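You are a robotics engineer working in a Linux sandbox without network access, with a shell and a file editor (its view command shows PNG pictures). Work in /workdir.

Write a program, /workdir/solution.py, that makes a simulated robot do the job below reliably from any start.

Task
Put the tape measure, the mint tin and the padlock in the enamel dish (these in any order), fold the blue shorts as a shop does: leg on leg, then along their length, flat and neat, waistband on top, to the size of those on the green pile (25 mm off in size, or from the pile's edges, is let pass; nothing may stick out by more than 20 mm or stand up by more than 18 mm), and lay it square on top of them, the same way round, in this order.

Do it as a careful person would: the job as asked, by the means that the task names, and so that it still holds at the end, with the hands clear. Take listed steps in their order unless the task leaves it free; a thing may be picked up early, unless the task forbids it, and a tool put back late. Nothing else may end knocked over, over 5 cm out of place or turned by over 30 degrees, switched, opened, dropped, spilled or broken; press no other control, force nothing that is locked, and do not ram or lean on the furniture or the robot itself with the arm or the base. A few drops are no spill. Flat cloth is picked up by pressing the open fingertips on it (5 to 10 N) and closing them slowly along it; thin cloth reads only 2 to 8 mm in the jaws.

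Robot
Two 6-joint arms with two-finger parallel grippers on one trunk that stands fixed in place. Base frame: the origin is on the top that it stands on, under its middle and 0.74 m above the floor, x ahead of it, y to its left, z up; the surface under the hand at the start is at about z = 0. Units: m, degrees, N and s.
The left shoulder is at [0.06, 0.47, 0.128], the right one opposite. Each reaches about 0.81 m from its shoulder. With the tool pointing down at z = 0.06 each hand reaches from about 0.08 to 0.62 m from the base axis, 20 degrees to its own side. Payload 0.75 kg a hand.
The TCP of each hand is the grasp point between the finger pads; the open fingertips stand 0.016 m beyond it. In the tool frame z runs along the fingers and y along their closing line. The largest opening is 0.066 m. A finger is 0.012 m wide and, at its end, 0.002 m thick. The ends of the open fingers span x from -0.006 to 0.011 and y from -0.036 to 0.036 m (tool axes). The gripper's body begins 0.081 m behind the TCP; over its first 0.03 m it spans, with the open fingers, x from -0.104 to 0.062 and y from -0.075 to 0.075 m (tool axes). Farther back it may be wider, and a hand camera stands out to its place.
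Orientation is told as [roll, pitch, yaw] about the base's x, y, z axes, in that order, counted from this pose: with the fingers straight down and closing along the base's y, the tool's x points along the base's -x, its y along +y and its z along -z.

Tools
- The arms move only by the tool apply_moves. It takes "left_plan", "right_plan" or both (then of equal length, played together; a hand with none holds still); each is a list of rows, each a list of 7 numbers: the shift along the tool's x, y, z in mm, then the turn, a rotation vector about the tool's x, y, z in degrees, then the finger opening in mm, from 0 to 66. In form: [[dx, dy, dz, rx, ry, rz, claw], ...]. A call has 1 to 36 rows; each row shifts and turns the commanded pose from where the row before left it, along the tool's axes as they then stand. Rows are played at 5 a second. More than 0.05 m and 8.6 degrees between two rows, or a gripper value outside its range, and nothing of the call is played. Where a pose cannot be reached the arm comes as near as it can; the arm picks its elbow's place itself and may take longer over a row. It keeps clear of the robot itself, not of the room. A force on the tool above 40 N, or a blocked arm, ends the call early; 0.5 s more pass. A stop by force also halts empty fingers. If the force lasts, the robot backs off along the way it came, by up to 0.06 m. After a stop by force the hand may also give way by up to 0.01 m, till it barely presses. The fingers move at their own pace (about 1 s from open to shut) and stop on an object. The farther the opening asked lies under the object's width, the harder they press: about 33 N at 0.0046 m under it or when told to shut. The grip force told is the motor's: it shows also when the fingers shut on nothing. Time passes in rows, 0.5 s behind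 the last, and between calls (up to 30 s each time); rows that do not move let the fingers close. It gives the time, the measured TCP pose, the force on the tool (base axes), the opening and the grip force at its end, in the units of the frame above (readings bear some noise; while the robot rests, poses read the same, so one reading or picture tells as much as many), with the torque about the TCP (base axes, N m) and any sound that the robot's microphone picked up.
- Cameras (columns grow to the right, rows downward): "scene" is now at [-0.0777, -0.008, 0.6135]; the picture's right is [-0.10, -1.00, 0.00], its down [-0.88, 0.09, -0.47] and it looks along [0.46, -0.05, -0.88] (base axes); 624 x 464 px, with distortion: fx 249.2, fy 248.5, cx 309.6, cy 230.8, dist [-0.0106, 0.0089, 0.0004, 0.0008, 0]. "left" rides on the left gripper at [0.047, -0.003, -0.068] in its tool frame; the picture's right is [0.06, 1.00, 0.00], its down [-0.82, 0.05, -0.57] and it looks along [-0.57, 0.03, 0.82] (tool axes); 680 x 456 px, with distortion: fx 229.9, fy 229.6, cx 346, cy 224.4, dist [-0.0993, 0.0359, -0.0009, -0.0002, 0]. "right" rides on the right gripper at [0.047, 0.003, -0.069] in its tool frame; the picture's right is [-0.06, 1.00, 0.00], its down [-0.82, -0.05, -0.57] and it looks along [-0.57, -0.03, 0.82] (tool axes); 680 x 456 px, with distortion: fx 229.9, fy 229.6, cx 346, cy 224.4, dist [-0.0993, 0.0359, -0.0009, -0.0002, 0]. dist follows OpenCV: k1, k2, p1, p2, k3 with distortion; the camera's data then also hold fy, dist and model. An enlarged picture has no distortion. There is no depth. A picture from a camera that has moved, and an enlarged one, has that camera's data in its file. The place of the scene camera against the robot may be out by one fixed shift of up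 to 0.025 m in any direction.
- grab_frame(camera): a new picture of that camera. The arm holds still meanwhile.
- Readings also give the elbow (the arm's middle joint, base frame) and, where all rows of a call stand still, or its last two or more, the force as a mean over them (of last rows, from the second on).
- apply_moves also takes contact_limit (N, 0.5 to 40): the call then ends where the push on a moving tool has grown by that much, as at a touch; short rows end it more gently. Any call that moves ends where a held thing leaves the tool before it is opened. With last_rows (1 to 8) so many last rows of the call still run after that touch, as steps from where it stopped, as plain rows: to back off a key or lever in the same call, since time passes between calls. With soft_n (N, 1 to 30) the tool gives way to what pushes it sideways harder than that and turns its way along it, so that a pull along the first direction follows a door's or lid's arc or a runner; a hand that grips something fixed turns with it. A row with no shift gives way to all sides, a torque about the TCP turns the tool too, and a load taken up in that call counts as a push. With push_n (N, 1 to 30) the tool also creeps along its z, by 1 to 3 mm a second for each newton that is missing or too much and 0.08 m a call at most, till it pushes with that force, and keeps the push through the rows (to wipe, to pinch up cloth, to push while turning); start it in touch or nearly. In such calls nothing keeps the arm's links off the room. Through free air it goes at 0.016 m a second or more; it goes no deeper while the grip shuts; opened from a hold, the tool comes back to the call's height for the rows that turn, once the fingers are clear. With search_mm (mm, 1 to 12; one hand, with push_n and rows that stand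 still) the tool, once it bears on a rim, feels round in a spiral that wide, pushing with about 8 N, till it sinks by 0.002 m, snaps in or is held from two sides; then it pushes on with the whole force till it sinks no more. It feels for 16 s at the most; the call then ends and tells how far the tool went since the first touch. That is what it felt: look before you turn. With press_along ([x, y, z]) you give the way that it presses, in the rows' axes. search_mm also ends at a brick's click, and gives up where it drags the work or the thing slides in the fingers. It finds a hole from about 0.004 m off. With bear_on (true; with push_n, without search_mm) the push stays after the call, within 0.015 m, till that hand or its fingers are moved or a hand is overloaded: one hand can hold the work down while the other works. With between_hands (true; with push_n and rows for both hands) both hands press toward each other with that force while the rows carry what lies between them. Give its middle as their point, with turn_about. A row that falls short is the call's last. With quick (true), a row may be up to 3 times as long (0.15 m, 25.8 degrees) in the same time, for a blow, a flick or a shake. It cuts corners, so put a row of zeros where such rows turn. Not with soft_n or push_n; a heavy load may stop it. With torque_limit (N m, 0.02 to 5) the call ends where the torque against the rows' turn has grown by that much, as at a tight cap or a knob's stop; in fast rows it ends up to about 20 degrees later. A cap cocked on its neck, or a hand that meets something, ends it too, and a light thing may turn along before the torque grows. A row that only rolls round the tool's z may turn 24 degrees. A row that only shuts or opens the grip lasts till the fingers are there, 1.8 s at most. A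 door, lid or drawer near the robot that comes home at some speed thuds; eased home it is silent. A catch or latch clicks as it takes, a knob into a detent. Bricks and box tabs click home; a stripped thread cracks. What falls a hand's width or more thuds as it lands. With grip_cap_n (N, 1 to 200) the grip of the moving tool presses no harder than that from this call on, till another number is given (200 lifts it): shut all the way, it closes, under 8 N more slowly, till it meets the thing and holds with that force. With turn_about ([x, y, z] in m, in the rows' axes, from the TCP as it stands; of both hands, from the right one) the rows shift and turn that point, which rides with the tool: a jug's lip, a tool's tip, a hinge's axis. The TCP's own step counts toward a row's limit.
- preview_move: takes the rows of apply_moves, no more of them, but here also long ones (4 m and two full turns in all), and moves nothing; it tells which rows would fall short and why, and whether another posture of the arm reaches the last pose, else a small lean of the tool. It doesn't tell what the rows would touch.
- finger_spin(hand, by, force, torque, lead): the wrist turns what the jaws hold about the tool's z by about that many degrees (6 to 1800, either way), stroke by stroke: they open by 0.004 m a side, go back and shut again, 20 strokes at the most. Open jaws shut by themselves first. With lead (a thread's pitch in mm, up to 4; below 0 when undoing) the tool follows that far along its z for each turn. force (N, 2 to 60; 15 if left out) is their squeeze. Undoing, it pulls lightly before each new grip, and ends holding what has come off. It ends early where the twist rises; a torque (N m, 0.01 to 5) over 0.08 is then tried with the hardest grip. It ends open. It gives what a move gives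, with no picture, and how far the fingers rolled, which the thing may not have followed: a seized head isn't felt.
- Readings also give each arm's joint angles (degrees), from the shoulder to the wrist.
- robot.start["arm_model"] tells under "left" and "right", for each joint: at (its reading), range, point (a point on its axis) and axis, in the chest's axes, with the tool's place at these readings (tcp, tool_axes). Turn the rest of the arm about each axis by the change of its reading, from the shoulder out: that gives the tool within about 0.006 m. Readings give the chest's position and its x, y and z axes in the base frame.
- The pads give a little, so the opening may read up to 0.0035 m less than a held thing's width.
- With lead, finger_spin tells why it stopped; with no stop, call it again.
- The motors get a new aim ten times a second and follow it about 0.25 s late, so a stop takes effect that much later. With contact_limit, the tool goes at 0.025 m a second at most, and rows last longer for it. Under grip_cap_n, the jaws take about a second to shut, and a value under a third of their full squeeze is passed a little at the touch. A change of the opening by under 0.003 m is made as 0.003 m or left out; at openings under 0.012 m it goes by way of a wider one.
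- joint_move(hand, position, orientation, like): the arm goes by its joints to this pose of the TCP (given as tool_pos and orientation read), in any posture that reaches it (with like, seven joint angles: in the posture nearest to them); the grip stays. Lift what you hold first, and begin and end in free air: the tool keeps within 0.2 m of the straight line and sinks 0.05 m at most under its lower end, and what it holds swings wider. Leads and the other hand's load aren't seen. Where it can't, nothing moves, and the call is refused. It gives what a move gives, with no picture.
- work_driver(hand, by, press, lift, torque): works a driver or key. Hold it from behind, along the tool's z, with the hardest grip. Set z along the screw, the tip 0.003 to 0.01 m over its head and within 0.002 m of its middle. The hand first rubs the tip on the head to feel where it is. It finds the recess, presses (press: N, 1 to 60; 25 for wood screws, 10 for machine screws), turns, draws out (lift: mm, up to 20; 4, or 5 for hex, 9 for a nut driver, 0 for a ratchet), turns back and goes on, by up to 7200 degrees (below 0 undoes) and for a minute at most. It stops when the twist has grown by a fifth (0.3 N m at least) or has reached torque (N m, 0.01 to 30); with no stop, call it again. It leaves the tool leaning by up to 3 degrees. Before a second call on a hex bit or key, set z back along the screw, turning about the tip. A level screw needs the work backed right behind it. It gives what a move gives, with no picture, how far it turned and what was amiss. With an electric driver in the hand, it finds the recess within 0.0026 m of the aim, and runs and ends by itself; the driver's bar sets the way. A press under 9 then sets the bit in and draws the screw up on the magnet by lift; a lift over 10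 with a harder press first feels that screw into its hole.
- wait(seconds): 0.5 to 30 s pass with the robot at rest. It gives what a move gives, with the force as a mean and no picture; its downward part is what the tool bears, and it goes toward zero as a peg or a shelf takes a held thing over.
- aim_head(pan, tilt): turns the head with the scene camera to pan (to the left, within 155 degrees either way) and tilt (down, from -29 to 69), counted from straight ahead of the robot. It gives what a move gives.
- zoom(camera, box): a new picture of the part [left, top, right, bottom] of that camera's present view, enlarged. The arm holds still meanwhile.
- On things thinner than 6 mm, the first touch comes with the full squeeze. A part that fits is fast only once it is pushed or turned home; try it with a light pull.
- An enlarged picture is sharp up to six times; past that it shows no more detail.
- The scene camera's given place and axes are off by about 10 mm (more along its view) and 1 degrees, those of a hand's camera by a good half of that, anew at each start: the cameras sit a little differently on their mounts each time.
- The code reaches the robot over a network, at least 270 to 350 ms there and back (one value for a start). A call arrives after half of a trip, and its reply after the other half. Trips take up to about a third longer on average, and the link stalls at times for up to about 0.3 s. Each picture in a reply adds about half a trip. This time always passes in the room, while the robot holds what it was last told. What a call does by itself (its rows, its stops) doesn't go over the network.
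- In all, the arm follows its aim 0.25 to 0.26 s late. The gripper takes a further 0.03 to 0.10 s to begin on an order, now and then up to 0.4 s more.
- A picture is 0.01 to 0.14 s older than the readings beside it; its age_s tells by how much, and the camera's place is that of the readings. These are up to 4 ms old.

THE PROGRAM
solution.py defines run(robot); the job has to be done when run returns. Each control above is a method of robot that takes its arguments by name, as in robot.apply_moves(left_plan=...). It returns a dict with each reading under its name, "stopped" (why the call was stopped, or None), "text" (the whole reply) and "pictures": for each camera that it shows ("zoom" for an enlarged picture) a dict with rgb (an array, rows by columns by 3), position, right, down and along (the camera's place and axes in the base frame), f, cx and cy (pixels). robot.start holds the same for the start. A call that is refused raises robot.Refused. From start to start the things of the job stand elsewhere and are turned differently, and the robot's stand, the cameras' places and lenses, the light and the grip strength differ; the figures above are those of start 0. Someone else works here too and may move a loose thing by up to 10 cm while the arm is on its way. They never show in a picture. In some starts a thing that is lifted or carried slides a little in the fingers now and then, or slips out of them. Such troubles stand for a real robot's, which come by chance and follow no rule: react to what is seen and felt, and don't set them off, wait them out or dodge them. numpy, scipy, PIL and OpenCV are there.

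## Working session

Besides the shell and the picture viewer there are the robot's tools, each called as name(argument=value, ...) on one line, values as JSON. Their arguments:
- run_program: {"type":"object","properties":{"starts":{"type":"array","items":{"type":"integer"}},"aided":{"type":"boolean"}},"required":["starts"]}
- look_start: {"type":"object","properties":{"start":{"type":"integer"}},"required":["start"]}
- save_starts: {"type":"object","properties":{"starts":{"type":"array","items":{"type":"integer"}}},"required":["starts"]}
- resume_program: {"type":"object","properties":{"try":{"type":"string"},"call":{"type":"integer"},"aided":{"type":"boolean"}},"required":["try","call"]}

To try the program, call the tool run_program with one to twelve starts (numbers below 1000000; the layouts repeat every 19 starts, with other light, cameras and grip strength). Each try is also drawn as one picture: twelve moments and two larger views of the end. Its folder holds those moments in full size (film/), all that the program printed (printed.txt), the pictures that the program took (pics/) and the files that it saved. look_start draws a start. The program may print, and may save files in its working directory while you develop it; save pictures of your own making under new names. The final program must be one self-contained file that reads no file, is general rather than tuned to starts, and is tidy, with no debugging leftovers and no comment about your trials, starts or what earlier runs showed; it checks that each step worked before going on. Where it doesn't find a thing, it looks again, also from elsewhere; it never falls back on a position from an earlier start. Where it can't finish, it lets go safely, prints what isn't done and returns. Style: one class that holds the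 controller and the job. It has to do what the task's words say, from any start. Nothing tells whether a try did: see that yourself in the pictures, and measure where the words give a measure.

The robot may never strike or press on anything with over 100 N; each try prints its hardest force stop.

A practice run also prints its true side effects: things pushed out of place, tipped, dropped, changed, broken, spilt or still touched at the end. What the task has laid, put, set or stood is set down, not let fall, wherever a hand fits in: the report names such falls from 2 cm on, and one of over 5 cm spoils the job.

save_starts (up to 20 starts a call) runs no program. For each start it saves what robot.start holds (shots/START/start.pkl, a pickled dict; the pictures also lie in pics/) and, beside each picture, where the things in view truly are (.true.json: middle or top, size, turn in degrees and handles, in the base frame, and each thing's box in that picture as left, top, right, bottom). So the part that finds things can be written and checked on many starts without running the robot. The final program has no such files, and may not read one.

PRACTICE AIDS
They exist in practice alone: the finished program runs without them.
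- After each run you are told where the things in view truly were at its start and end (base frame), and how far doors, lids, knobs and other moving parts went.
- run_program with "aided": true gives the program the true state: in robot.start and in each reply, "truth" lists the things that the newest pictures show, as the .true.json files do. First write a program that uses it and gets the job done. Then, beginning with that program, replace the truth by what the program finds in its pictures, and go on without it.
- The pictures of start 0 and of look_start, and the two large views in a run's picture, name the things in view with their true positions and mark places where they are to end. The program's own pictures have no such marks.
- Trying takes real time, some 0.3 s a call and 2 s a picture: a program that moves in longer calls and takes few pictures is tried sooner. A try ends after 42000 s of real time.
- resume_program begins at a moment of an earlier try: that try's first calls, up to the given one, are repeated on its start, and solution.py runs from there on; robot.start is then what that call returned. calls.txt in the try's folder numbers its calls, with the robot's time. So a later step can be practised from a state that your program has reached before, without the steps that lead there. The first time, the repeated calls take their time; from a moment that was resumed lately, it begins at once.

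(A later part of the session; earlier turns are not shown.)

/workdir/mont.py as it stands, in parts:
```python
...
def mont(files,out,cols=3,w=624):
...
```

```bash
cd /workdir && cat src/30_things.py src/40_cloth.py src/90_run.py solution.py
```

```text
    # ---- The small things ----

    @staticmethod
    def fit_box(pic, outline, size, radius, floor=0.0):
        """Middle, turn and misfit of the lying rounded box whose silhouette has this outline."""
        angles = np.arange(0, 360, 7.5)
        ways = heading(angles).T
        reach = np.minimum(*[(on_plane(pic, outline, floor + z) @ ways.T).max(0)
                             for z in (0.002, size[2] - 0.001)])
        fits = []
        for yaw in range(0, 180, 2):
            model = np.abs(heading(angles - yaw)).T @ (np.array(size[:2]) / 2 - radius) + radius
            middle = 2 * (reach - model) @ ways / len(ways)
            rest = reach - model - ways @ middle
            fits.append((np.hypot(rest.std(), 0.5 * rest.mean()), yaw, middle))
        misfit, yaw, middle = min(fits, key=lambda fit: fit[0])
        return middle, yaw, misfit

    @staticmethod
    def shackle_turn(pic, middle, yaw):
        """The padlock's turn, such that its shackle points a quarter turn further on."""
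        patch = [(a, b) for a in np.linspace(-0.012, 0.012, 13) for b in np.linspace(0.026, 0.042, 9)]
        colour = pic["rgb"].max(2) - pic["rgb"].min(2)
        detail = ndimage.gaussian_gradient_magnitude(pic["rgb"][..., 1], 1.0)
        detail[ndimage.maximum_filter(colour, 7) > 0.25] = 0

        def steel(turn):
            pixels = project(pic, [at(p, 0.008) for p in middle + turned(patch, turn)])
            return np.median(ndimage.map_coordinates(detail, pixels.T[::-1], order=1))

        return max((yaw + quarter for quarter in range(0, 360, 90)), key=steel)

    @staticmethod
    def inset(points, dish):
        """How far inside the dish's rim these points lie."""
        return (np.array(DISH_SIZE[:2]) / 2 - np.abs(turned(points - dish[0], -dish[1]))).min(-1)

    def boxes(self, pic, name, dish):
        """Matches for a thing outside the dish, the best first."""
        colour, size, radius = LOOKS[name]
        mask = colour_mask(pic["rgb"], colour)
        fits = []
        for outline in outlines(mask)[:30]:
            middle, yaw, misfit = self.fit_box(pic, outline, size, radius)
            inside = cv2.fillPoly(np.zeros_like(mask), [cv2.convexHull(outline)], 1) > 0
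            labelled = mask[inside].mean() < 0.84
            if (0 < middle[0] < self.far_edge and abs(middle[1]) < 0.6 and misfit < 0.2 * size[0]
                    and (colour != "yellow" or labelled == (name == "tape measure"))
                    and (dish is None or self.inset(middle, dish) < 0.014)):
                fits.append((middle, yaw, misfit / size[0]))
        return sorted(fits, key=lambda fit: fit[2])

    def locate(self, name, dish=None):
        """Search the table for a thing and measure its middle and turn in a close picture."""
        for attempt, (side, tolerance) in enumerate([(-0.28, 0.06), (-0.28, 0.2), (0.2, 0.2)]):
            if attempt == 1:
                self.step("right", (0.20, -0.58, 0.36))
            for rough, _, _ in self.boxes(self.look((0.38, side, 0), 0.30, 0.32), name, dish)[:2]:
                pic = self.look(at(rough, 0), 0.12, 0.12)
                for middle, yaw, misfit in self.boxes(pic, name, dish)[:1]:
                    if misfit < tolerance:
                        return middle, self.shackle_turn(pic, middle, yaw) if name == "padlock" else yaw
        for point in [(0.50, -0.35, 0.18), (0.50, -0.15, 0.18), (0.32, -0.18, 0.18), (0.34, -0.47, 0.18)]:
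            self.step("right", point, self.natural("right", point, 5))
            pic = self.frame("right")
            for middle, yaw, _ in self.boxes(pic, name, dish)[:1]:
                return middle, self.shackle_turn(pic, middle, yaw) if name == "padlock" else yaw
        raise Unfinished(f"the {name} was not found")

    def inspect_dish(self, last_yaw):
        """The dish's middle and turn, and the area that each colour covers in it."""
        middle, yaw = self.locate("dish")
        dish = middle, last_yaw + wrap(yaw - last_yaw, 180)
        pic = self.look(at(middle, 0), 0.12, 0.12)
        covered = {}
        for colour in ("yellow", "mint"):
            shapes = [on_plane(pic, outline, 0.015) for outline in outlines(colour_mask(pic["rgb"], colour))]
            covered[colour] = sum(area(s) for s in shapes if self.inset(s.mean(0), dish) > 0.014)
        return dish, covered

    def still_below(self, name, middle):
        """Whether the right hand's camera sees the thing where it was measured."""
        pic = self.frame("right")
        colour, size, radius = LOOKS[name]
        places = [self.fit_box(pic, outline, size, radius)[0]
                  for outline in outlines(colour_mask(pic["rgb"], colour))[:3]]
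        return any(np.linalg.norm(place - middle) < 0.025 for place in places)

    def settle(self, hand, point):
        """Take out the sideways error that the joints' friction leaves; gives the shift."""
        shift = at(point - self.pose(hand)[0], 0)
        self.step(hand, self.aim[hand][0] + shift)
        return at(self.aim[hand][0] - point, 0)

    def plan_grip(self, name, middle, yaw, dish, slot, slot_yaw):
        """The tool's axes for taking a thing and for setting it down."""
        out, slot_out = self.outward("right", middle), self.outward("right", slot)
        choices = []
        for extra in range(0, 360, 90 if name == "tape measure" else 180):
            take = out + wrap(yaw + 90 + extra - out)
            lean = self.lean_to_reach("right", at(middle, 0.055), take, 20)
            if lean is None:
                continue
            fingers = middle + np.outer([-0.036, 0.036], heading(take + 90))
            cost = 1e4 * max(0, 0.012 + self.inset(fingers, dish).max()) + 10 * abs(lean[1])
            for flip in [extra] if name == "padlock" else [0, 180]:
                put = slot_out + wrap(slot_yaw + 90 + flip - slot_out)
                choices.append((cost + max(abs(take - out), abs(put - slot_out)), take, put, *lean))
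        if not choices:
            raise Unfinished(f"the {name} is out of reach")
        return min(choices)[1:]

    def carry_to_dish(self, name, middle, yaw, dish):
        """One try at moving a thing to its place in the dish."""
        hand = "right"
        along, across, slot_yaw = SLOTS[name]
        slot = dish[0] + turned((along, across), dish[1])
        take, put, pitch, roll = self.plan_grip(name, middle, yaw, dish, slot, dish[1] + slot_yaw)
        opening = min(66, 1000 * LOOKS[name][1][0] + 22)
        grip = TIP + 0.003 + opening / 2000 * abs(np.sin(np.radians(roll)))
        high = grip + 0.040
        out = self.outward(hand, middle)
        nearer = -heading(out) * np.clip(0.05 - self.slack(hand, at(middle, 0.055), self.pitched(take, pitch, roll)), 0, 1)
        self.move({hand: (at(middle + 1.5 * nearer, 0.14), self.pitched((out + take) / 2, 0), opening)},
                  {hand: (at(middle + 0.5 * nearer, 0.10), self.pitched(take, pitch, roll), None)},
                  {hand: (at(middle, 0.055), None, None)})
        shift = self.settle(hand, at(middle, 0))
        if not self.still_below(name, middle):
            return
        if not self.step(hand, at(middle, grip) + shift, speed=0.06) or self.pose(hand)[0][2] > grip + 0.011:
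            return
        self.step(hand, claw=0, rows=4)
        if self.width(hand) < 0.012:
            self.step(hand, claw=opening)
            return
        carried = self.move({hand: (at(middle + 0.1 * nearer, high + 0.012), None, None), "speed": 0.1},
                            {hand: (at((middle + slot) / 2, high + 0.004), self.pitched((take + put) / 2, pitch), None)},
                            {hand: (at(slot, high), self.pitched(put, pitch), None), "speed": 0.12})
        if carried:
            shift = self.settle(hand, at(slot, 0))
            if self.width(hand) > 0.012:
                self.step(hand, at(slot, grip + DISH_FLOOR - 0.001) + shift, speed=0.06)
        self.step(hand, claw=1000 * self.width(hand) + 8, rows=2)

    def fill_dish(self):
        """Move each thing, again if need be, until it shows in the dish."""
        dish, covered = self.inspect_dish(0)
        for name in SLOTS:
            colour, size, _ = LOOKS[name]
            enough = covered[colour] + 0.6 * size[0] * size[1]
            for _ in range(6):
                self.carry_to_dish(name, *self.locate(name, dish), dish)
                self.park("right")
                dish, covered = self.inspect_dish(dish[1])
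                if covered[colour] > enough:
                    break
            else:
                raise Unfinished(f"the {name} could not be put in the dish")

    # ---- Handling cloth ----

    def holds(self, hand):
        return self.claw[hand] == 0 and self.width(hand) > 0.0006

    def reaching(self, hand, point, least=0):
        """The tool's axes, leaning outward no more than it takes to reach a point."""
        point = np.asarray(point, float)
        options = [self.natural(hand, point, lean) for lean in range(least, 126, 3)]
        for axes in options:
            if self.slack(hand, point, axes) > 0.005 and self.joints(hand, point, axes)[4] < np.radians(118):
                return axes
        return max(options, key=lambda axes: self.slack(hand, point, axes))

    def sweep(self, routes, speed=0.22, claw=None):
        """Carry the hands along routes of points, leaning as far as the reach asks for."""
        legs = []
        for stops in zip(*routes.values()):
            legs.append({h: (p, self.reaching(h, p, 20), claw) for h, p in zip(routes, stops)} | {"speed": speed})
        return self.move(*legs)

    def pinch_axes(self, hand, point, closing):
        """Tool axes with both fingertips level that close along a bearing, or as near to it as reaches."""
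        out = self.outward(hand, point)
        yaw = out + wrap(closing + 90 - out, 180)
        for share in np.linspace(1, 0, 11):
            for pitch in range(0, 49, 3):
                axes = self.pitched(out + share * (yaw - out), pitch)
                if self.slack(hand, point + 0.06 * UP, axes) > 0:
                    return axes
        return None

    def pinch(self, grips, opening=40, rows=3, force=6):
        """Press the open fingertips on the cloth at {hand: (point, closing bearing)} and shut them."""
        axes = {h: self.pinch_axes(h, *grip) for h, grip in grips.items()}
        spot = {h: grips[h][0] - TIP * axes[h][:, 2] for h in grips}
        self.move({h: (spot[h] + 0.06 * UP - 0.03 * axes[h][:, 2], axes[h], opening) for h in grips} | {"speed": 0.24},
                  {h: (spot[h] + 0.004 * UP, None, None) for h in grips} | {"speed": 0.15})
        self.move({h: (None, None, None) for h in grips} | {"rows": 3},
                  {h: (None, None, 0) for h in grips} | {"rows": rows}, push_n=force)
        for hand in grips:
            point, way = self.aim[hand][0], axes[hand][:, 2]
            self.aim[hand] = self.command[hand] = (point + way * ((self.pose(hand)[0] - point) @ way + 0.005), axes[hand])
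        return all(self.holds(h) for h in grips)

    def cloth_view(self):
        pic = self.look((0.37, 0.0, 0), 0.33, 0.36)
        shapes = outlines(colour_mask(pic["rgb"], "blue"))
        if not shapes:
            raise Unfinished("the blue shorts were not found")
        return pic, shapes[0]


def run(robot):
    Job(robot).run()
import sys; sys.path.insert(0,'/workdir')
from dev import *
trace(Job,'locate','still_below','pinch')
def run(robot):
    j=make(Job,robot); k=[1,2,4,7,9,10,11,13,14,15,16,18].index(j.start_no)
    opening=(30,50)[k%2]; rows=(1,3)[k//2%2]; along=(90,0,90)[k//4]
    log('variant',opening,rows,along)
    j.calibrate(); j.fill_dish()
    pic,o=j.cloth_view(); c=on_plane(pic,o,.03).mean(0)
    g=c+[(-.05,0),(0,.05),(.03,0)][k%3]
    h='left'
    j.pinch({h:(at(g,.02),j.outward(h,g)+90)},50,1,4)
    for n in range(2):
        s=SIDE[h]; o2=OTHER[h]
        top=np.array([.2,.11*s,.73])
        wait=np.array([.2,-.3*s,.16])
        j.sweep({h:[(*j.aim[h][0][:2],.2),(.25,.11*s,.5),top],o2:[j.aim[o2][0]+(0,-.08*s,0),(j.aim[o2][0]+wait)/2,wait]})
        pic=j.frame('scene'); o=outlines(colour_mask(pic['rgb'],'blue'))[0]; j.frame(o2)
        low=on_plane(pic,o[np.argmax(o[:,1])],0)[0]; C=pic['position']
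        zt=max(0,C[2]*(1-(top[0]-C[0])/(low[0]-C[0]))); L=top[2]-zt; log('hang',L)
        j.sweep({h:[(.2,.02*s,min(L+.04,.62)) if L<.6 else (.26,.12*s,.66),(.45,.12*s,max(L-.22,.1))]})
        for t in range(2):
            pic,o=j.cloth_view(); X=on_plane(pic,o,0.003); d=unit(np.array([.2,0])-j.aim[h][0][:2])
            tip=X[np.argmax(X@d)]; r=np.linalg.norm(X-tip,axis=1); inward=unit(X[(r>.03)&(r<.06)].mean(0)-tip); log('tip',tip,bearing(inward))
            j.look(at(tip+.08*inward,0),.14,.14)
            if j.pinch({o2:(at(tip+.022*inward,.002),bearing(inward)+along)},opening,rows): break
            j.step(o2,wait,j.reaching(o2,wait)); opening,rows=50,4
        else: return
        j.frame(o2)
        if n==0:
            j.step(h,claw=50); h=o2
    j.sweep({h:[(*j.aim[h][0][:2],max(j.aim[h][0][2],.25)),(.3,.2*SIDE[h],.55),(.38,.29*SIDE[h],.58)] for h in HANDS})
    j.frame('scene')
    j.sweep({h:[(.58,.29*SIDE[h],.52),(.5,.29*SIDE[h],.35),(.3,.28*SIDE[h],.13),(.23,.27*SIDE[h],.06)] for h in HANDS})
    j.move({h:(None,None,40) for h in HANDS}); j.park(*HANDS); j.cloth_view()
```

```bash
cd /workdir && ls runs v | head -120 && ls runs/007_start9 runs/007_start9/pics | head -100 && cat mont.py && cat lib0.py
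```

```text
runs:
002_start0
003_start0
004_start0
004_start13
004_start4
004_start6
005_start0
005_start1
005_start10
005_start11
005_start13
005_start17
005_start18
005_start3
005_start4
005_start5
005_start6
005_start7
006_start1
006_start10
006_start13
006_start15
006_start18
006_start2
006_start7
006_start9
007_start1
007_start10
007_start11
007_start13
007_start14
007_start15
007_start16
007_start18
007_start2
007_start4
007_start7
007_start9

v:
a.png
m0.png
m12.png
m18.png
m6.png
runs/007_start9:
calls.pkl
calls.txt
film
film.png
log.txt
pics
printed.txt
solution.py

runs/007_start9/pics:
000_left.json
000_left.png
000_right.json
000_right.png
000_scene.json
000_scene.png
002_scene.json
002_scene.png
004_zoom.json
004_zoom.png
005_zoom.json
005_zoom.png
008_zoom.json
008_zoom.png
009_zoom.json
009_zoom.png
011_zoom.json
011_zoom.png
012_zoom.json
012_zoom.png
015_zoom.json
015_zoom.png
016_zoom.json
016_zoom.png
019_scene.json
019_scene.png
020_zoom.json
020_zoom.png
021_zoom.json
021_zoom.png
022_zoom.json
022_zoom.png
023_zoom.json
023_zoom.png
024_zoom.json
024_zoom.png
028_right.json
028_right.png
039_zoom.json
039_zoom.png
040_zoom.json
040_zoom.png
041_zoom.json
041_zoom.png
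042_zoom.json
042_zoom.png
043_zoom.json
043_zoom.png
047_right.json
047_right.png
057_zoom.json
057_zoom.png
058_zoom.json
058_zoom.png
059_zoom.json
059_zoom.png
061_zoom.json
061_zoom.png
062_zoom.json
062_zoom.png
066_right.json
066_right.png
077_zoom.json
077_zoom.png
078_zoom.json
078_zoom.png
079_zoom.json
079_zoom.png
080_zoom.json
080_zoom.png
086_scene.json
086_scene.png
087_right.json
087_right.png
089_zoom.json
089_zoom.png
090_zoom.json
090_zoom.png
095_right.json
095_right.png
099_scene.json
099_scene.png
100_left.json
100_left.png
102_zoom.json
102_zoom.png
103_zoom.json
103_zoom.png
107_left.json
import sys,cv2,numpy as np
def mont(files,out,cols=3,w=624):
    ims=[]
    for f in files:
        im=cv2.imread(f) if isinstance(f,str) else f
        s=w/im.shape[1]
        im=cv2.resize(im,(w,int(im.shape[0]*s)),interpolation=cv2.INTER_AREA if s<1 else cv2.INTER_CUBIC)
        if isinstance(f,str): cv2.putText(im,'/'.join(f.replace('/pics','').split('/')[-2:])[:-4],(4,14),0,0.45,(0,0,255),1)
        ims.append(im)
    h=max(i.shape[0] for i in ims)
    ims=[cv2.copyMakeBorder(i,0,h-i.shape[0],0,0,0) for i in ims]
    while len(ims)%cols: ims.append(ims[0]*0)
    cv2.imwrite(out,np.vstack([np.hstack(ims[i:i+cols]) for i in range(0,len(ims),cols)]))
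if __name__=='__main__':
    mont(sys.argv[4:],sys.argv[1],int(sys.argv[2]),int(sys.argv[3]))
import numpy as np, time, cv2, json, pickle
from scipy.spatial.transform import Rotation as Rot
R0=np.diag([-1.,1.,-1.])
HANDS=('left','right')
SH={'left':np.array([.06,.47,.128]),'right':np.array([.06,-.47,.128])}
np.set_printoptions(precision=4,suppress=True,linewidth=200)
def unit(v):
    v=np.asarray(v,float); return v/np.linalg.norm(v)
def frame(z,y):
    z=unit(z); y=np.asarray(y,float); y=unit(y-z*(y@z)); return np.column_stack([np.cross(y,z),y,z])
def down(yaw,tilt=0,toward=0):
    """fingers down, turned by yaw; then leaned by tilt so that the tips point toward the azimuth"""
    a=np.radians(toward)
    return Rot.from_rotvec(np.radians(tilt)*np.array([np.sin(a),-np.cos(a),0])).as_matrix()@Rot.from_euler('z',yaw,degrees=True).as_matrix()@R0
class Base:
    def __init__(s,robot):
        s.robot=robot; s.r=robot.start; s.t0=time.time()
        if 'left_tool_pos' not in s.r: s.r=robot.wait(seconds=0.5)
        s.cmd={h:s.pose(h) for h in HANDS}
        s.claw={h:(s.r[h+'_grip_width']*1000 if s.r[h+'_grasp_force']<3 else 0) for h in HANDS}
    def pose(s,h):
        return np.array(s.r[h+'_tool_pos']),Rot.from_euler('xyz',s.r[h+'_orientation'],degrees=True).as_matrix()@R0
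    def log(s,tag,hands=HANDS):
        for h in hands:
            p,R=s.pose(h); c,C=s.cmd[h]
            print(f"[{s.r['time']:.1f}|{time.time()-s.t0:.0f}] {tag} {h} p={p} err={np.round((p-c)*1000,1)} rerr={np.round(Rot.from_matrix(R@C.T).as_rotvec(degrees=True),1)} F={s.r[h+'_contact_force']} w={s.r[h+'_grip_width']} g={s.r[h+'_grasp_force']} stop={s.r['stopped']}",flush=True)
    def rows(s,h,poses):
        p,R=s.cmd[h]; out=[]
        for q,Q,c in poses:
            out.append([*(R.T@(q-p)*1000),*Rot.from_matrix(R.T@Q).as_rotvec(degrees=True),float(np.clip(c,0,66))]); p,R=q,Q
        return [[float(x) for x in r] for r in out]
    def play(s,paths,tag='',**kw):
        n=len(next(iter(paths.values())))
        for i in range(0,n,36):
            plans={h+'_plan':s.rows(h,P[i:i+36]) for h,P in paths.items()}
            s.r=s.robot.apply_moves(**plans,**kw)
            for h,P in paths.items():
                q,Q,c=P[i:i+36][-1]; s.cmd[h]=(q,Q); s.claw[h]=c
            s.log(tag,list(paths))
            if s.r['stopped'] or 'push_n' in kw:
                for h in paths: s.cmd[h]=s.pose(h)
                if s.r['stopped']: return False
        return True
    def go(s,*legs,speed=.15,turn=35,tag='',hold=0,**kw):
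        """legs: dicts hand->(p,R,claw), None keeps"""
        hands=[h for h in HANDS if any(h in l for l in legs)]
        cur={h:(*s.cmd[h],s.claw[h]) for h in hands}; paths={h:[] for h in hands}
        for l in legs:
            nxt={h:tuple(c if v is None else (np.asarray(v,float)) for c,v in zip(cur[h],l.get(h,(None,)*3))) for h in hands}
            rv={h:Rot.from_matrix(nxt[h][1]@cur[h][1].T).as_rotvec() for h in hands}
            n=max(l.get('n',1),*[int(np.ceil(max(np.linalg.norm(nxt[h][0]-cur[h][0])/(l.get('speed',speed)*.2),np.degrees(np.linalg.norm(rv[h]))/(turn*.2))-1e-6)) for h in hands])
            for h in hands:
                for k in range(1,n+1):
                    t=k/n
                    paths[h].append((cur[h][0]+t*(nxt[h][0]-cur[h][0]),Rot.from_rotvec(t*rv[h]).as_matrix()@cur[h][1],float(cur[h][2]+t*(nxt[h][2]-cur[h][2]))))
            cur=nxt
        for h in hands: paths[h]+=[paths[h][-1]]*hold
        return s.play(paths,tag,**kw)
    def mv(s,h,p=None,R=None,c=None,n=1,**kw):
        return s.go({h:(p,R,c),'n':n},**kw)
    def pic(s,cam='scene',box=None):
        r=s.robot.zoom(camera=cam,box=[int(b) for b in box]) if box is not None else s.robot.grab_frame(camera=cam)
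        s.truth={t['name']:t for t in r.get('truth',[])[::-1]}
        t=s.truth.get('blue shorts')
        if t: print('   truth',{k:t[k] for k in ('own_corners','neck','lies_open','top_z')},flush=True)
        return next(iter(r['pictures'].values()))
def cam_axes(P): return np.array([P['right'],P['down'],P['along']],float)
def K(P): return np.array([[P['f'],0,P['cx']],[0,P.get('fy',P['f']),P['cy']],[0,0,1.]])
def project(P,X):
    c=(np.asarray(X,float).reshape(-1,3)-P['position'])@cam_axes(P).T
    x,y=c[:,0]/c[:,2],c[:,1]/c[:,2]
    k1,k2,p1,p2,k3=P.get('dist',np.zeros(5)); r2=x*x+y*y; g=1+k1*r2+k2*r2*r2+k3*r2**3
    return np.stack([(x*g+2*p1*x*y+p2*(r2+2*x*x))*P['f']+P['cx'],(y*g+p1*(r2+2*y*y)+2*p2*x*y)*P.get('fy',P['f'])+P['cy']],1)
def rays(P,px):
    n=cv2.undistortPoints(np.asarray(px,float).reshape(-1,1,2),K(P),np.array(P.get('dist',np.zeros(5)),float)).reshape(-1,2)
    return np.c_[n,np.ones(len(n))]@cam_axes(P)
def onplane(P,px,z=0):
    d=rays(P,px); return P['position']+d*((z-P['position'][2])/d[:,2])[:,None]
def load(f):
    P=json.load(open(f[:-4]+'.json')); P={k:(np.array(v) if isinstance(v,list) else v) for k,v in P.items()}
    P['rgb']=cv2.imread(f)[...,::-1].copy(); return P
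def azim(h,p): d=np.asarray(p)[:2]-SH[h][:2]; return np.degrees(np.arctan2(d[1],d[0]))
def nat(h,p,tilt=0,roll=0): a=azim(h,p); return down(a+roll,tilt,a)
def tofile():
    import sys
    sys.stdout=open('log.txt','w')
def ik(h,p,R):
    w=p-.2*R[:,2]-SH[h]; r=np.hypot(w[0],w[1]); d=np.linalg.norm(w); a,b=.3058,.3
    if d>a+b: return None
    up=np.arctan2(r,w[2])-np.arccos((a*a+d*d-b*b)/(2*a*d)); bend=np.pi-np.arccos((a*a+b*b-d*d)/(2*a*b))
    az=np.arctan2(w[1],w[0])
    M=Rot.from_euler('ZY',[az,up+bend]).as_matrix().T@R
    e=Rot.from_matrix(M).as_euler('ZYZ',degrees=True)
    return np.array([np.degrees(az),np.degrees(up)-11.23,np.degrees(bend)+11.23,*e])
def topview(P,x0,x1,y0,y1,res=.001,z=0):
    """rows: x from x1 down to x0; cols: y from y1 down to y0"""
    xs=np.arange(x1,x0,-res); ys=np.arange(y1,y0,-res); X,Y=np.meshgrid(xs,ys,indexing='ij')
    u=project(P,np.c_[X.ravel(),Y.ravel(),np.full(X.size,z)]).reshape(*X.shape,2).astype(np.float32)
    return cv2.remap(P['rgb'],u[...,0],u[...,1],cv2.INTER_LINEAR)
```

View /workdir/start0/pics/000_scene.png

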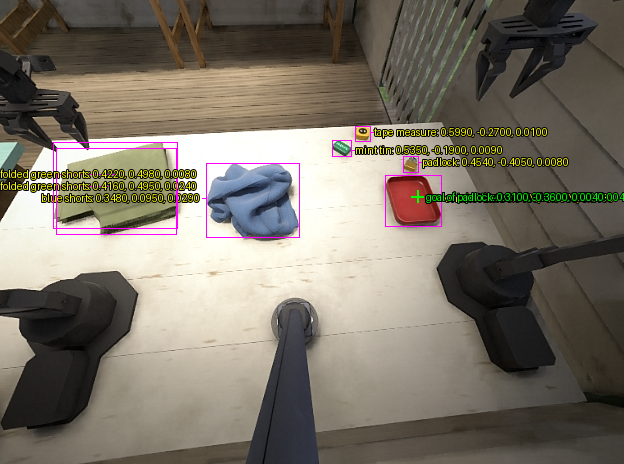

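```bash
cd /workdir && python3 - <<'E'
import glob,cv2
from mont import mont
fs=[]
for s in [1,2,4,7,9,10,11,13,14,15,16,18]:
    fs.append(sorted(glob.glob(f'runs/007_start{s}/pics/*zoom.png'))[-1])
mont(fs,'v/a.png',4,480)
E
tail -32 runs/007_start9/log.txt | cut -c1-330; cat shots/0/pics/*scene.true.json | head -c 2500
```

```text
#71 116.4|786 sweep l p=[0.449 0.121 0.268] e=[-1.  1. -6.] F=[-3.7, 4.7, -5.8] w=4.1 
#72 cloth_view 089_zoom.png ([[0.333, -0.015, 0.001], [0.507, 0.154, 0.003], [0.406, 0.212, 0.091], [0.332, 0.091, 0.001]], [0.342, 0.114, 0.075], 0.18, 0.261)
tip [0.2531 0.0162] 6.925050862089723
#73 run 090_zoom.png ([[0.333, -0.015, 0.001], [0.507, 0.152, 0.003], [0.409, 0.211, 0.09], [0.332, 0.091, 0.001]], [0.342, 0.115, 0.075], 0.18, 0.261)
#74 120.6|868 pinch r p=[0.278 0.022 0.026] e=[3. 3. 4.] F=[0.2, 0.8, 2.1] w=30.3 
#75 127.0|1042 pinch r p=[0.277 0.023 0.019] e=[ 2.  4. -3.] F=[-0.3, -0.3, 6.8] w=2.6 
  > pinch [] True
#76 run 095_right.png ([[0.332, -0.016, 0.001], [0.507, 0.152, 0.003], [0.411, 0.211, 0.091], [0.332, 0.091, 0.002]], [0.341, 0.116, 0.076], 0.18, 0.262)
#77 129.2|1105 run l p=[0.449 0.121 0.27 ] e=[-1.  1. -3.] F=[-4.4, 4.2, -3.2] w=50.3 
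#78 134.7|1219 sweep l p=[0.203 0.3   0.159] e=[ 3. -0. -1.] F=[1.7, -2.1, 0.4] w=50.3 
#78 134.7|1219 sweep r p=[ 0.197 -0.106  0.723] e=[-3.  4. -7.] F=[-0.7, -3.4, -9.3] w=2.2 
#79 run 099_scene.png ([[0.155, -0.105, 0.624], [0.214, -0.035, 0.136], [0.209, -0.195, 0.215], [0.333, -0.044, 0.454]], [0.246, -0.075, 0.324], 0.13, 0.751)
#80 run 100_left.png ([[0.158, -0.099, 0.622], [0.284, -0.066, 0.14], [0.178, -0.169, 0.209], [0.351, -0.083, 0.456]], [0.273, -0.103, 0.325], 0.13, 0.752)
hang 0.73
#81 138.5|1294 sweep r p=[ 0.447 -0.116  0.504] e=[-3.  4. -6.] F=[-4.5, -3.2, -9.1] w=2.2 
#82 cloth_view 102_zoom.png ([[0.395, -0.126, 0.4], [0.398, -0.065, 0.001], [0.457, -0.179, 0.002], [0.562, -0.118, 0.207]], [0.504, -0.075, 0.086], 0.15, 0.515)
tip [ 0.2701 -0.0413] -8.170289037516142
#83 run 103_zoom.png ([[0.393, -0.12, 0.399], [0.398, -0.065, 0.001], [0.457, -0.179, 0.002], [0.573, -0.07, 0.212]], [0.499, -0.076, 0.086], 0.15, 0.515)
#84 142.7|1368 pinch l p=[ 0.295 -0.048  0.028] e=[ 3. -3.  6.] F=[0.4, -1.4, 3.0] w=29.6 
#85 145.2|1428 pinch l p=[ 0.295 -0.048  0.022] e=[ 3. -4. -0.] F=[0.7, -1.4, 7.0] w=2.6 
  > pinch [] True
#86 run 107_left.png ([[0.39, -0.127, 0.402], [0.398, -0.065, 0.001], [0.457, -0.179, 0.002], [0.545, -0.108, 0.201]], [0.487, -0.07, 0.083], 0.14, 0.515)
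#87 150.5|1534 sweep l p=[0.373 0.281 0.567] e=[ -7.  -9. -13.] F=[-3.1, -7.3, -8.0] w=3.0 
#87 150.5|1534 sweep r p=[ 0.371 -0.275  0.576] e=[-9. 15. -4.] F=[-3.3, 7.3, -7.2] w=2.6 
#88 run 110_scene.png ([[0.337, -0.297, 0.462], [0.364, 0.275, 0.404], [0.343, 0.19, 0.305], [0.365, -0.16, 0.275]], [0.386, 0.028, 0.269], 0.15, 0.586)
#89 156.5|1667 sweep l p=[0.231 0.265 0.058] e=[ 1. -5. -2.] F=[0.8, -1.2, 1.4] w=2.2 
#89 156.5|1667 sweep r p=[ 0.232 -0.267  0.064] e=[3. 3. 4.] F=[0.9, 0.5, 1.6] w=2.2 
#90 159.0|1728 run l p=[0.231 0.265 0.056] e=[ 1. -5. -4.] F=[0.4, -0.3, 1.4] w=40.3 
#90 159.0|1728 run r p=[ 0.232 -0.267  0.063] e=[2. 3. 3.] F=[-0.5, -1.1, 0.9] w=40.3 
#91 163.3|1760 park l p=[0.218 0.656 0.221] e=[ -2.  -4. -19.] F=[-0.9, -2.2, -3.1] w=40.3 
#91 163.3|1760 park r p=[ 0.296 -0.518  0.297] e=[-4.  3. -3.] F=[-2.1, 0.1, -2.7] w=40.3 
#92 cloth_view 115_zoom.png ([[0.242, -0.303, 0.002], [0.354, 0.288, 0.001], [0.442, 0.168, 0.002], [0.505, -0.15, 0.01]], [0.499, 0.04, 0.002], 0.58, 0.065)
{"time_s": 0.0, "things": [{"name": "tape measure", "centre": [0.599, -0.27, 0.01], "size": [0.049, 0.046, 0.02], "yaw": 73.0, "tilt": 0, "foot_top_z": [0.0, 0.02], "box": [355, 126, 370, 141]}, {"name": "pocket dish", "top": [0.31, -0.36, 0.004], "size": [0.119, 0.154], "yaw": 90.0}, {"name": "mint tin", "centre": [0.535, -0.19, 0.009], "size": [0.058, 0.036, 0.018], "yaw": -136.0, "tilt": 0, "foot_top_z": [0.0, 0.018], "box": [332, 140, 351, 156]}, {"name": "padlock", "centre": [0.454, -0.405, 0.008], "size": [0.036, 0.06, 0.016], "yaw": -123.0, "tilt": 0, "foot_top_z": [0.0, 0.016], "box": [403, 156, 418, 172]}, {"name": "blue shorts", "centre": [0.348, 0.095, 0.029], "corners": [[0.424, -0.017, 0.001], [0.463, 0.175, 0.001], [0.296, 0.211, 0.012], [0.236, -0.01, 0.01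]], "top_z": 0.089, "own_corners": [[0.425, 0.04, 0.008], [0.425, 0.157, 0.001], [0.272, 0.11, 0.002], [0.384, 0.003, 0.005]], "lies_open": 0.2, "neck": [0.278, 0.004, 0.002], "box": [206, 163, 299, 237]}, {"name": "folded green shorts", "centre": [0.416, 0.495, 0.024], "size": [0.317, 0.278, 0.016], "yaw": 107.0, "tilt": 0, "foot_top_z": [0.016, 0.032], "box": [53, 142, 177, 228]}, {"name": "folded green shorts", "centre": [0.422, 0.498, 0.008], "size": [0.317, 0.278, 0.016], "yaw": 105.0, "tilt": 0, "foot_top_z": [-0.003, 0.018], "box": [56, 148, 176, 234]}, {"name": "enamel dish", "centre": [0.31, -0.36, 0.013], "size": [0.125, 0.16, 0.025], "yaw": 90.0, "tilt": 0, "foot_top_z": [0.0, 0.025], "box": [385, 175, 441, 226]}]}
```

View /workdir/v/a.png

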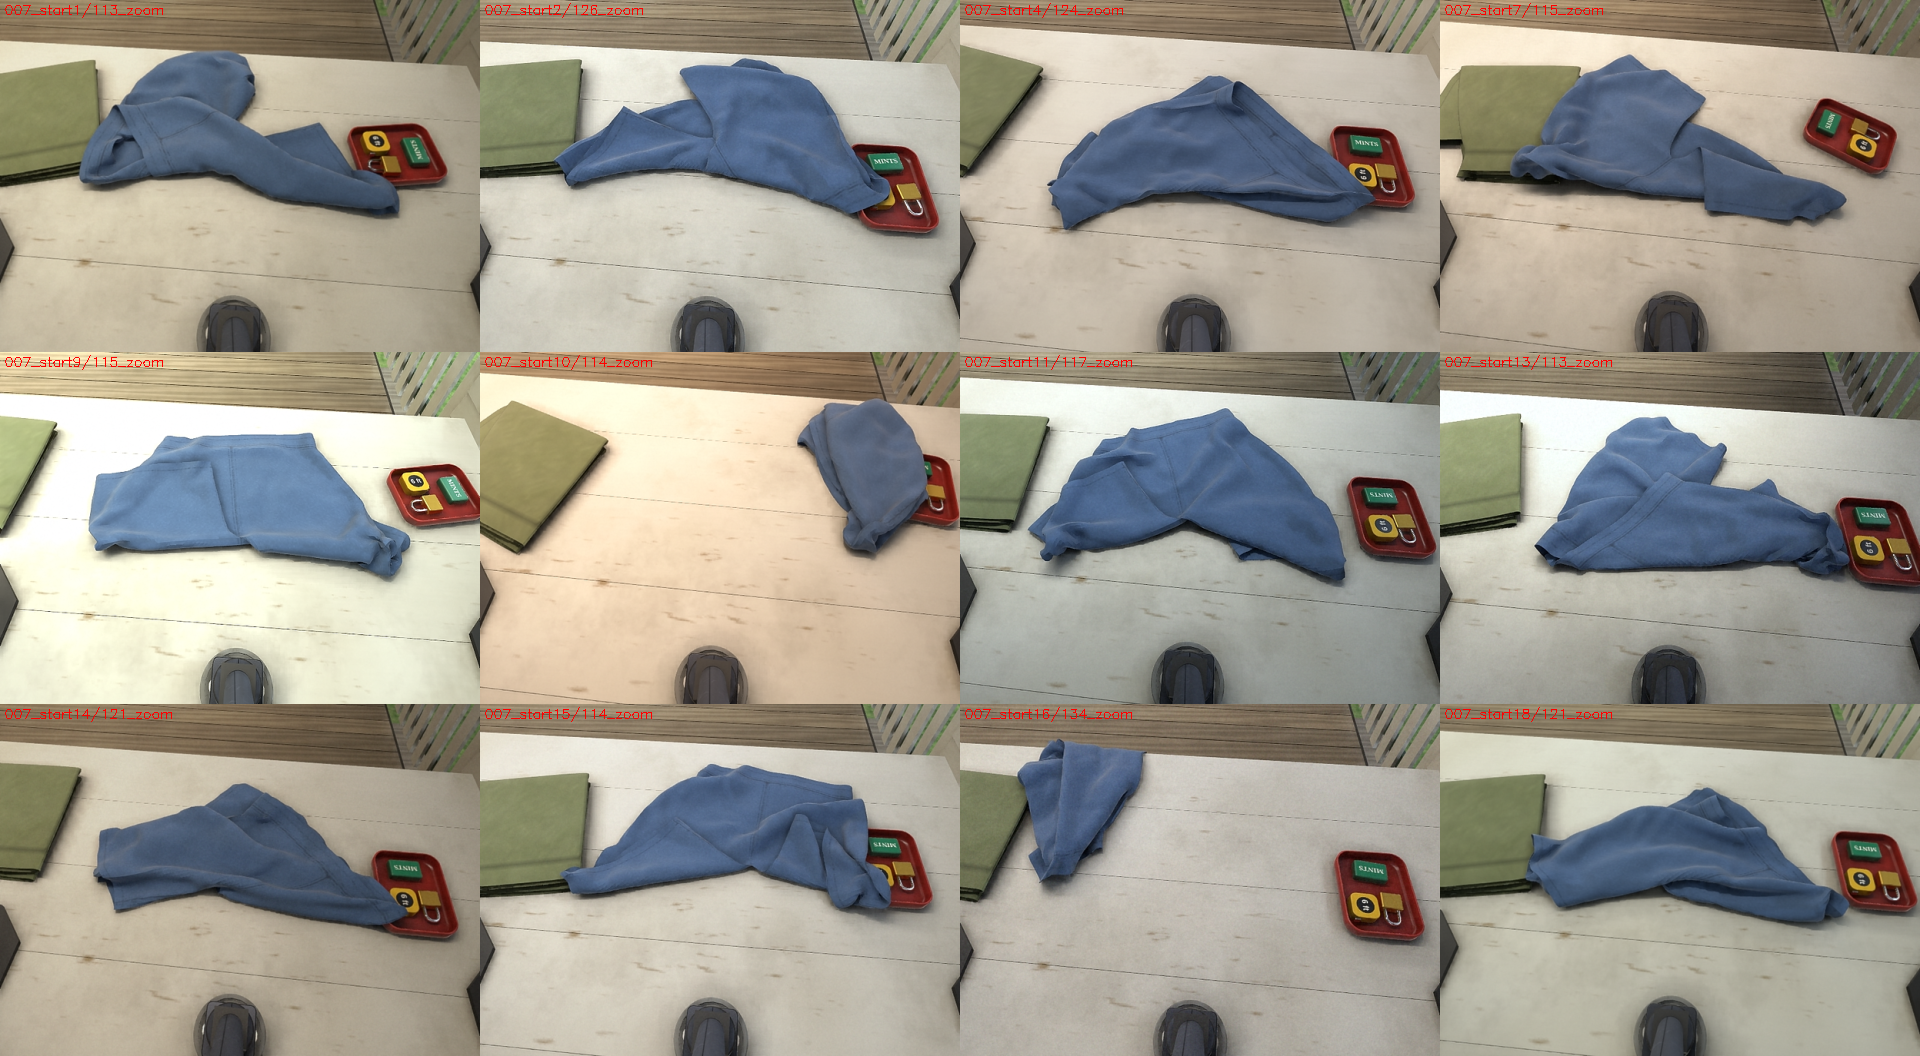

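```bash
cd /workdir && python3 - <<'E'
import glob,cv2,numpy as np
from mont import mont
ims=[]
for s in [9,4,11,14]:
    f=sorted(glob.glob(f'runs/007_start{s}/pics/*zoom.png'))[-1]
    im=cv2.imread(f); print(im.shape)
    b=(im[...,0].astype(int)>1.3*im[...,2])&(im[...,0]>60)
    b=cv2.morphologyEx(b.astype(np.uint8),cv2.MORPH_OPEN,np.ones((7,7)))
    x,y,w,h=cv2.boundingRect(b)
    c=im[max(0,y-10):y+h+10,max(0,x-10):x+w+10].astype(np.float32)
    g=c.mean(2); m=np.median(im[b>0].mean(1))
    g=np.clip((g/m-0.45)*255/0.9,0,255).astype(np.uint8)
    ims.append(cv2.cvtColor(g,cv2.COLOR_GRAY2BGR))
mont(ims,'v/a.png',2,980)
E
```

```text
(458, 624, 3)
(458, 624, 3)
(458, 624, 3)
(458, 624, 3)
```

View /workdir/v/a.png

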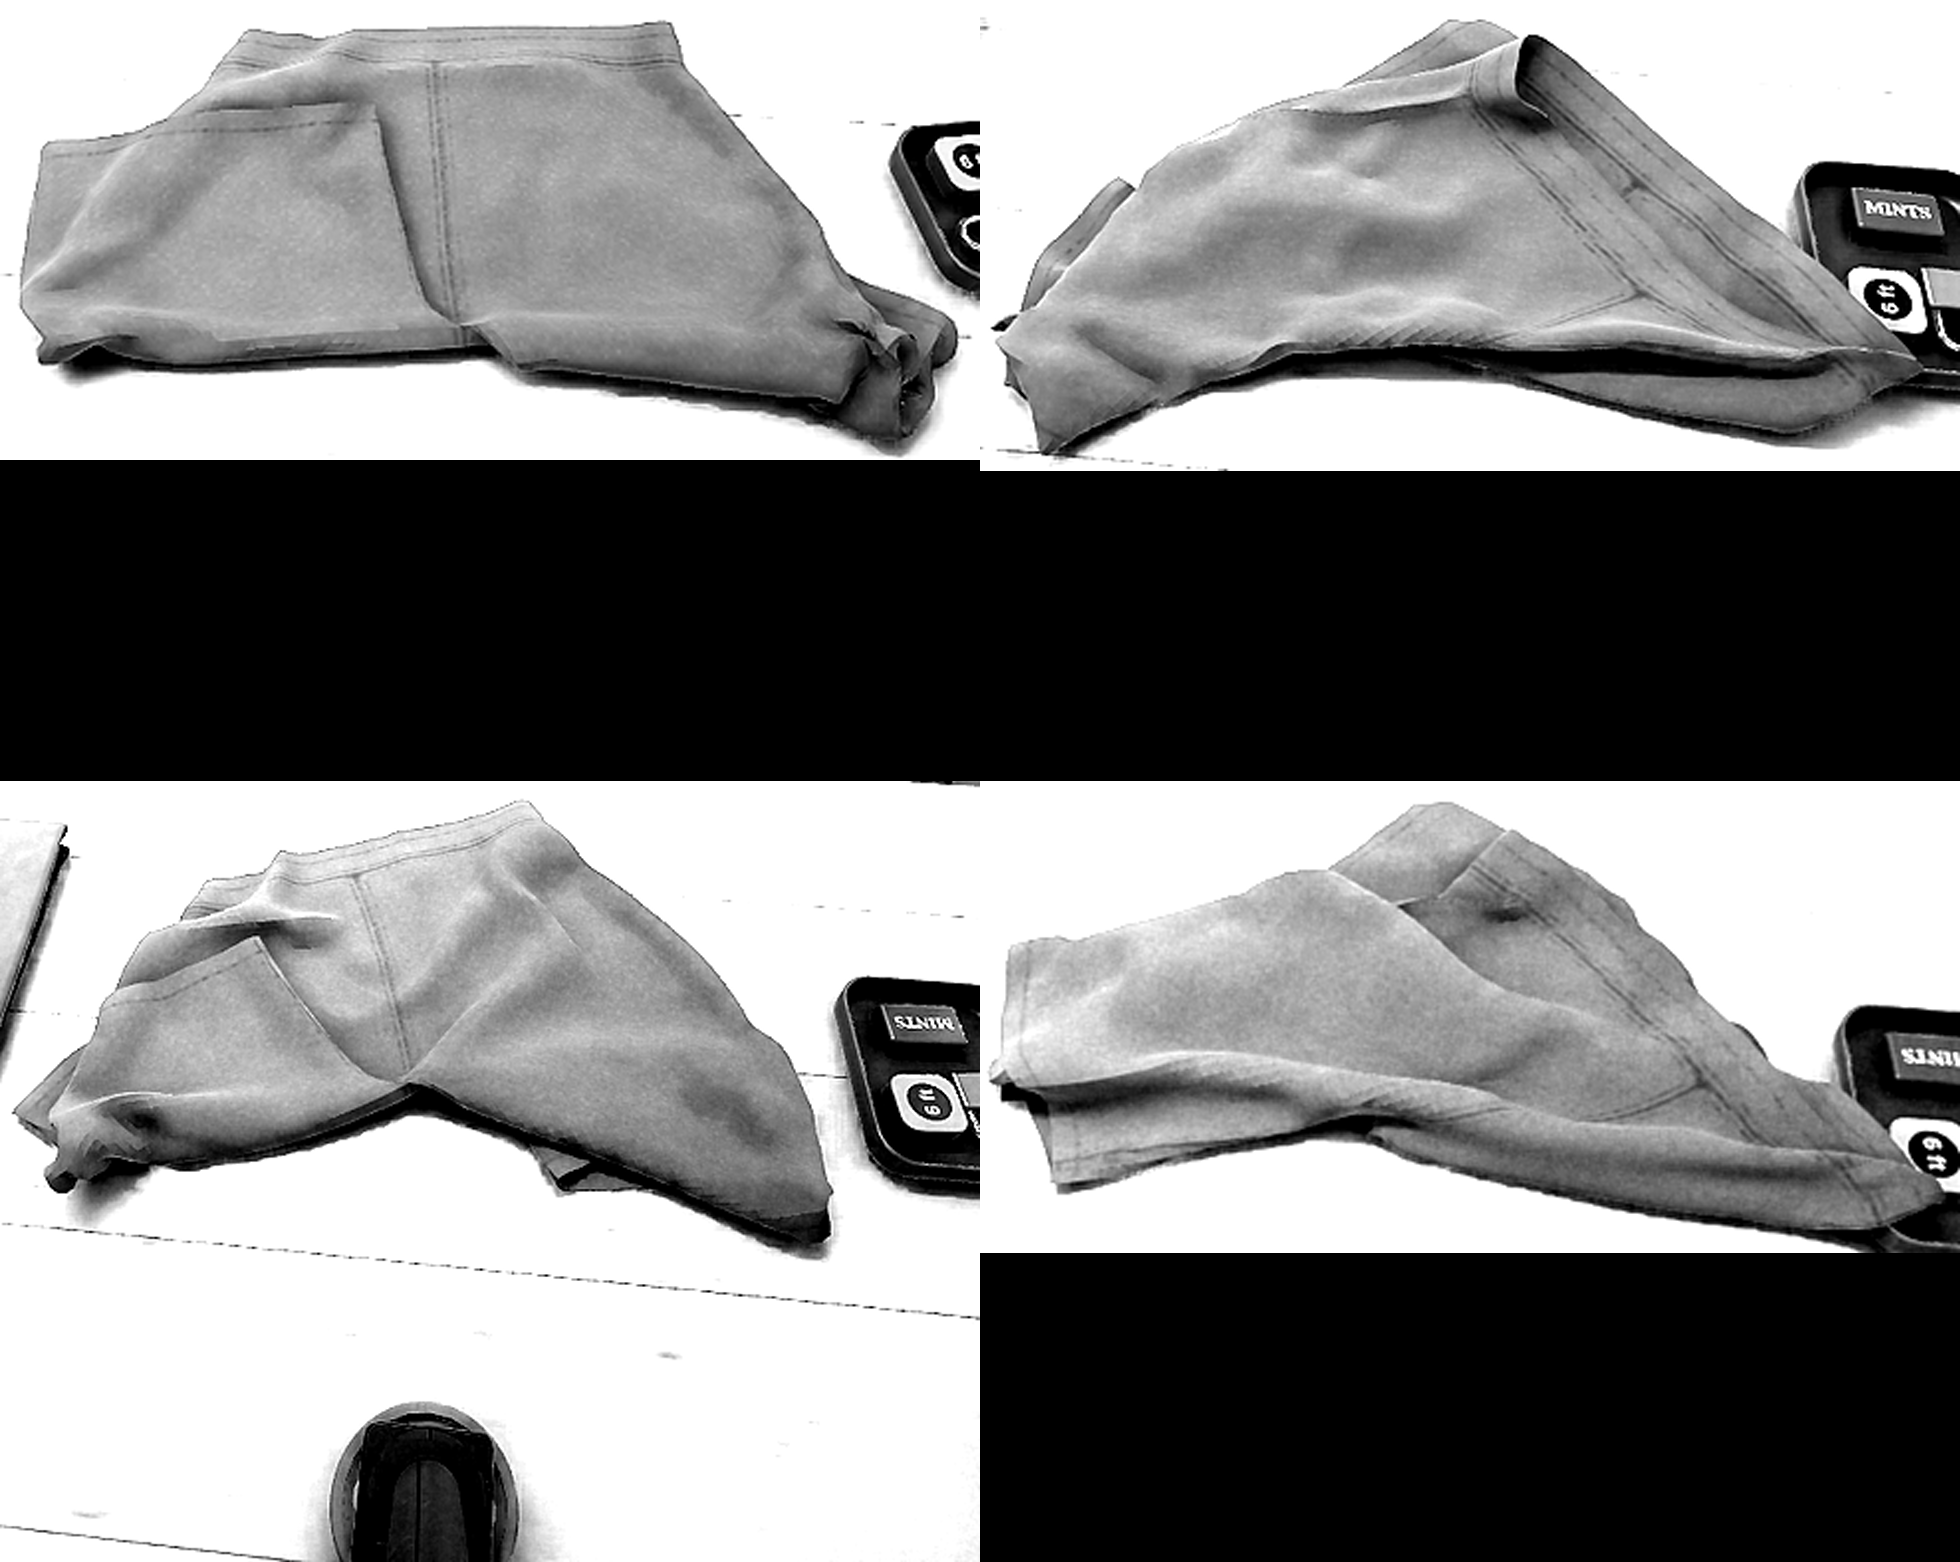

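```bash
cd /workdir
cp solution.py sol007.py
cat > solution.py <<'E'
import os, subprocess
def now(): return subprocess.run(['date','+%T'],capture_output=True,text=True).stdout.strip()
def run(robot):
    print('begin',now(),os.getcwd(),[k for k in robot.start if 'left' not in k and 'right' not in k], robot.start.get('time'), robot.start.get('left_tool_pos'))
    for i in range(8): robot.grab_frame(camera='scene')
    print('end',now())
E
head -5 runs/007_start9/calls.txt | cut -c1-200; tail -3 runs/007_start9/calls.txt | cut -c1-200
```

```text
1 1.5 s aim_head
2 2.0 s grab_frame
3 4.4 s apply_moves
4 4.8 s zoom
5 5.3 s zoom
90 159.0 s apply_moves
91 163.3 s apply_moves
92 163.7 s zoom
```

resume_program(try="007_start9", call=4, aided=true)

```text
start 9: the program ran to its end; ended at 9 s after 8 calls; force stops 0; side effects: none; picture: runs/008_start9/film.png
truly, at the start (base frame, m): tape measure middle [0.457, -0.23, 0.01], turned -102.0 degrees; pocket dish top [0.361, -0.381, 0.004], turned 11.0 degrees; mint tin middle [0.54, -0.255, 0.009], turned 156.0 degrees; padlock middle [0.446, -0.079, 0.008], turned 19.0 degrees; blue shorts middle [0.312, 0.116, 0.029], its own corners (two of the hem, then the upper outer ends) [[0.37, 0.04, 0.008], [0.404, 0.152, 0.001], [0.244, 0.151, 0.002], [0.32, 0.017, 0.005]], the middle of its top edge [0.219, 0.048, 0.002], 20% lying open; enamel dish middle [0.361, -0.381, 0.013], turned 11.0 degrees
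truly, at the end (base frame, m): tape measure middle [0.457, -0.23, 0.01], turned -102.0 degrees; pocket dish top [0.361, -0.381, 0.004], turned 11.0 degrees; mint tin middle [0.54, -0.255, 0.009], turned 156.0 degrees; padlock middle [0.446, -0.079, 0.008], turned 19.0 degrees; blue shorts middle [0.312, 0.116, 0.029], its own corners (two of the hem, then the upper outer ends) [[0.37, 0.04, 0.008], [0.404, 0.152, 0.001], [0.244, 0.151, 0.002], [0.32, 0.017, 0.005]], the middle of its top edge [0.219, 0.048, 0.002], 20% lying open; enamel dish middle [0.361, -0.381, 0.013], turned 11.0 degrees; folded green shorts middle [0.361, 0.594, 0.024], turned 88.0 degrees; folded green shorts middle [0.37, 0.604, 0.008], turned 85.0 degrees
begin 10:49:09 /workdir/runs/008_start9 ['stopped', 'text', 'time', 'chest position', 'chest axes', 'head pan, tilt', '6.77 times; it has an f, cx and cy of its own', 'truth', 'pictures', 'arm_model'] 4.8 [0.4498, 0.1606, 0.1295]
end 10:49:29
```

resume_program(try="007_start9", call=4, aided=true)

```text
start 9: the program ran to its end; ended at 9 s after 8 calls; force stops 0; side effects: none; picture: runs/009_start9/film.png
truly, at the start (base frame, m): tape measure middle [0.457, -0.23, 0.01], turned -102.0 degrees; pocket dish top [0.361, -0.381, 0.004], turned 11.0 degrees; mint tin middle [0.54, -0.255, 0.009], turned 156.0 degrees; padlock middle [0.446, -0.079, 0.008], turned 19.0 degrees; blue shorts middle [0.312, 0.116, 0.029], its own corners (two of the hem, then the upper outer ends) [[0.37, 0.04, 0.008], [0.404, 0.152, 0.001], [0.244, 0.151, 0.002], [0.32, 0.017, 0.005]], the middle of its top edge [0.219, 0.048, 0.002], 20% lying open; enamel dish middle [0.361, -0.381, 0.013], turned 11.0 degrees
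truly, at the end (base frame, m): tape measure middle [0.457, -0.23, 0.01], turned -102.0 degrees; pocket dish top [0.361, -0.381, 0.004], turned 11.0 degrees; mint tin middle [0.54, -0.255, 0.009], turned 156.0 degrees; padlock middle [0.446, -0.079, 0.008], turned 19.0 degrees; blue shorts middle [0.312, 0.116, 0.029], its own corners (two of the hem, then the upper outer ends) [[0.37, 0.04, 0.008], [0.404, 0.152, 0.001], [0.244, 0.151, 0.002], [0.32, 0.017, 0.005]], the middle of its top edge [0.219, 0.048, 0.002], 20% lying open; enamel dish middle [0.361, -0.381, 0.013], turned 11.0 degrees; folded green shorts middle [0.361, 0.594, 0.024], turned 88.0 degrees; folded green shorts middle [0.37, 0.604, 0.008], turned 85.0 degrees
begin 10:50:22 /workdir/runs/009_start9 ['stopped', 'text', 'time', 'chest position', 'chest axes', 'head pan, tilt', '6.77 times; it has an f, cx and cy of its own', 'truth', 'pictures', 'arm_model'] 4.8 [0.4498, 0.1606, 0.1295]
end 10:50:41
```

```bash
ls /workdir/runs | tail -3
```

```text
007_start9
008_start9
009_start9
```

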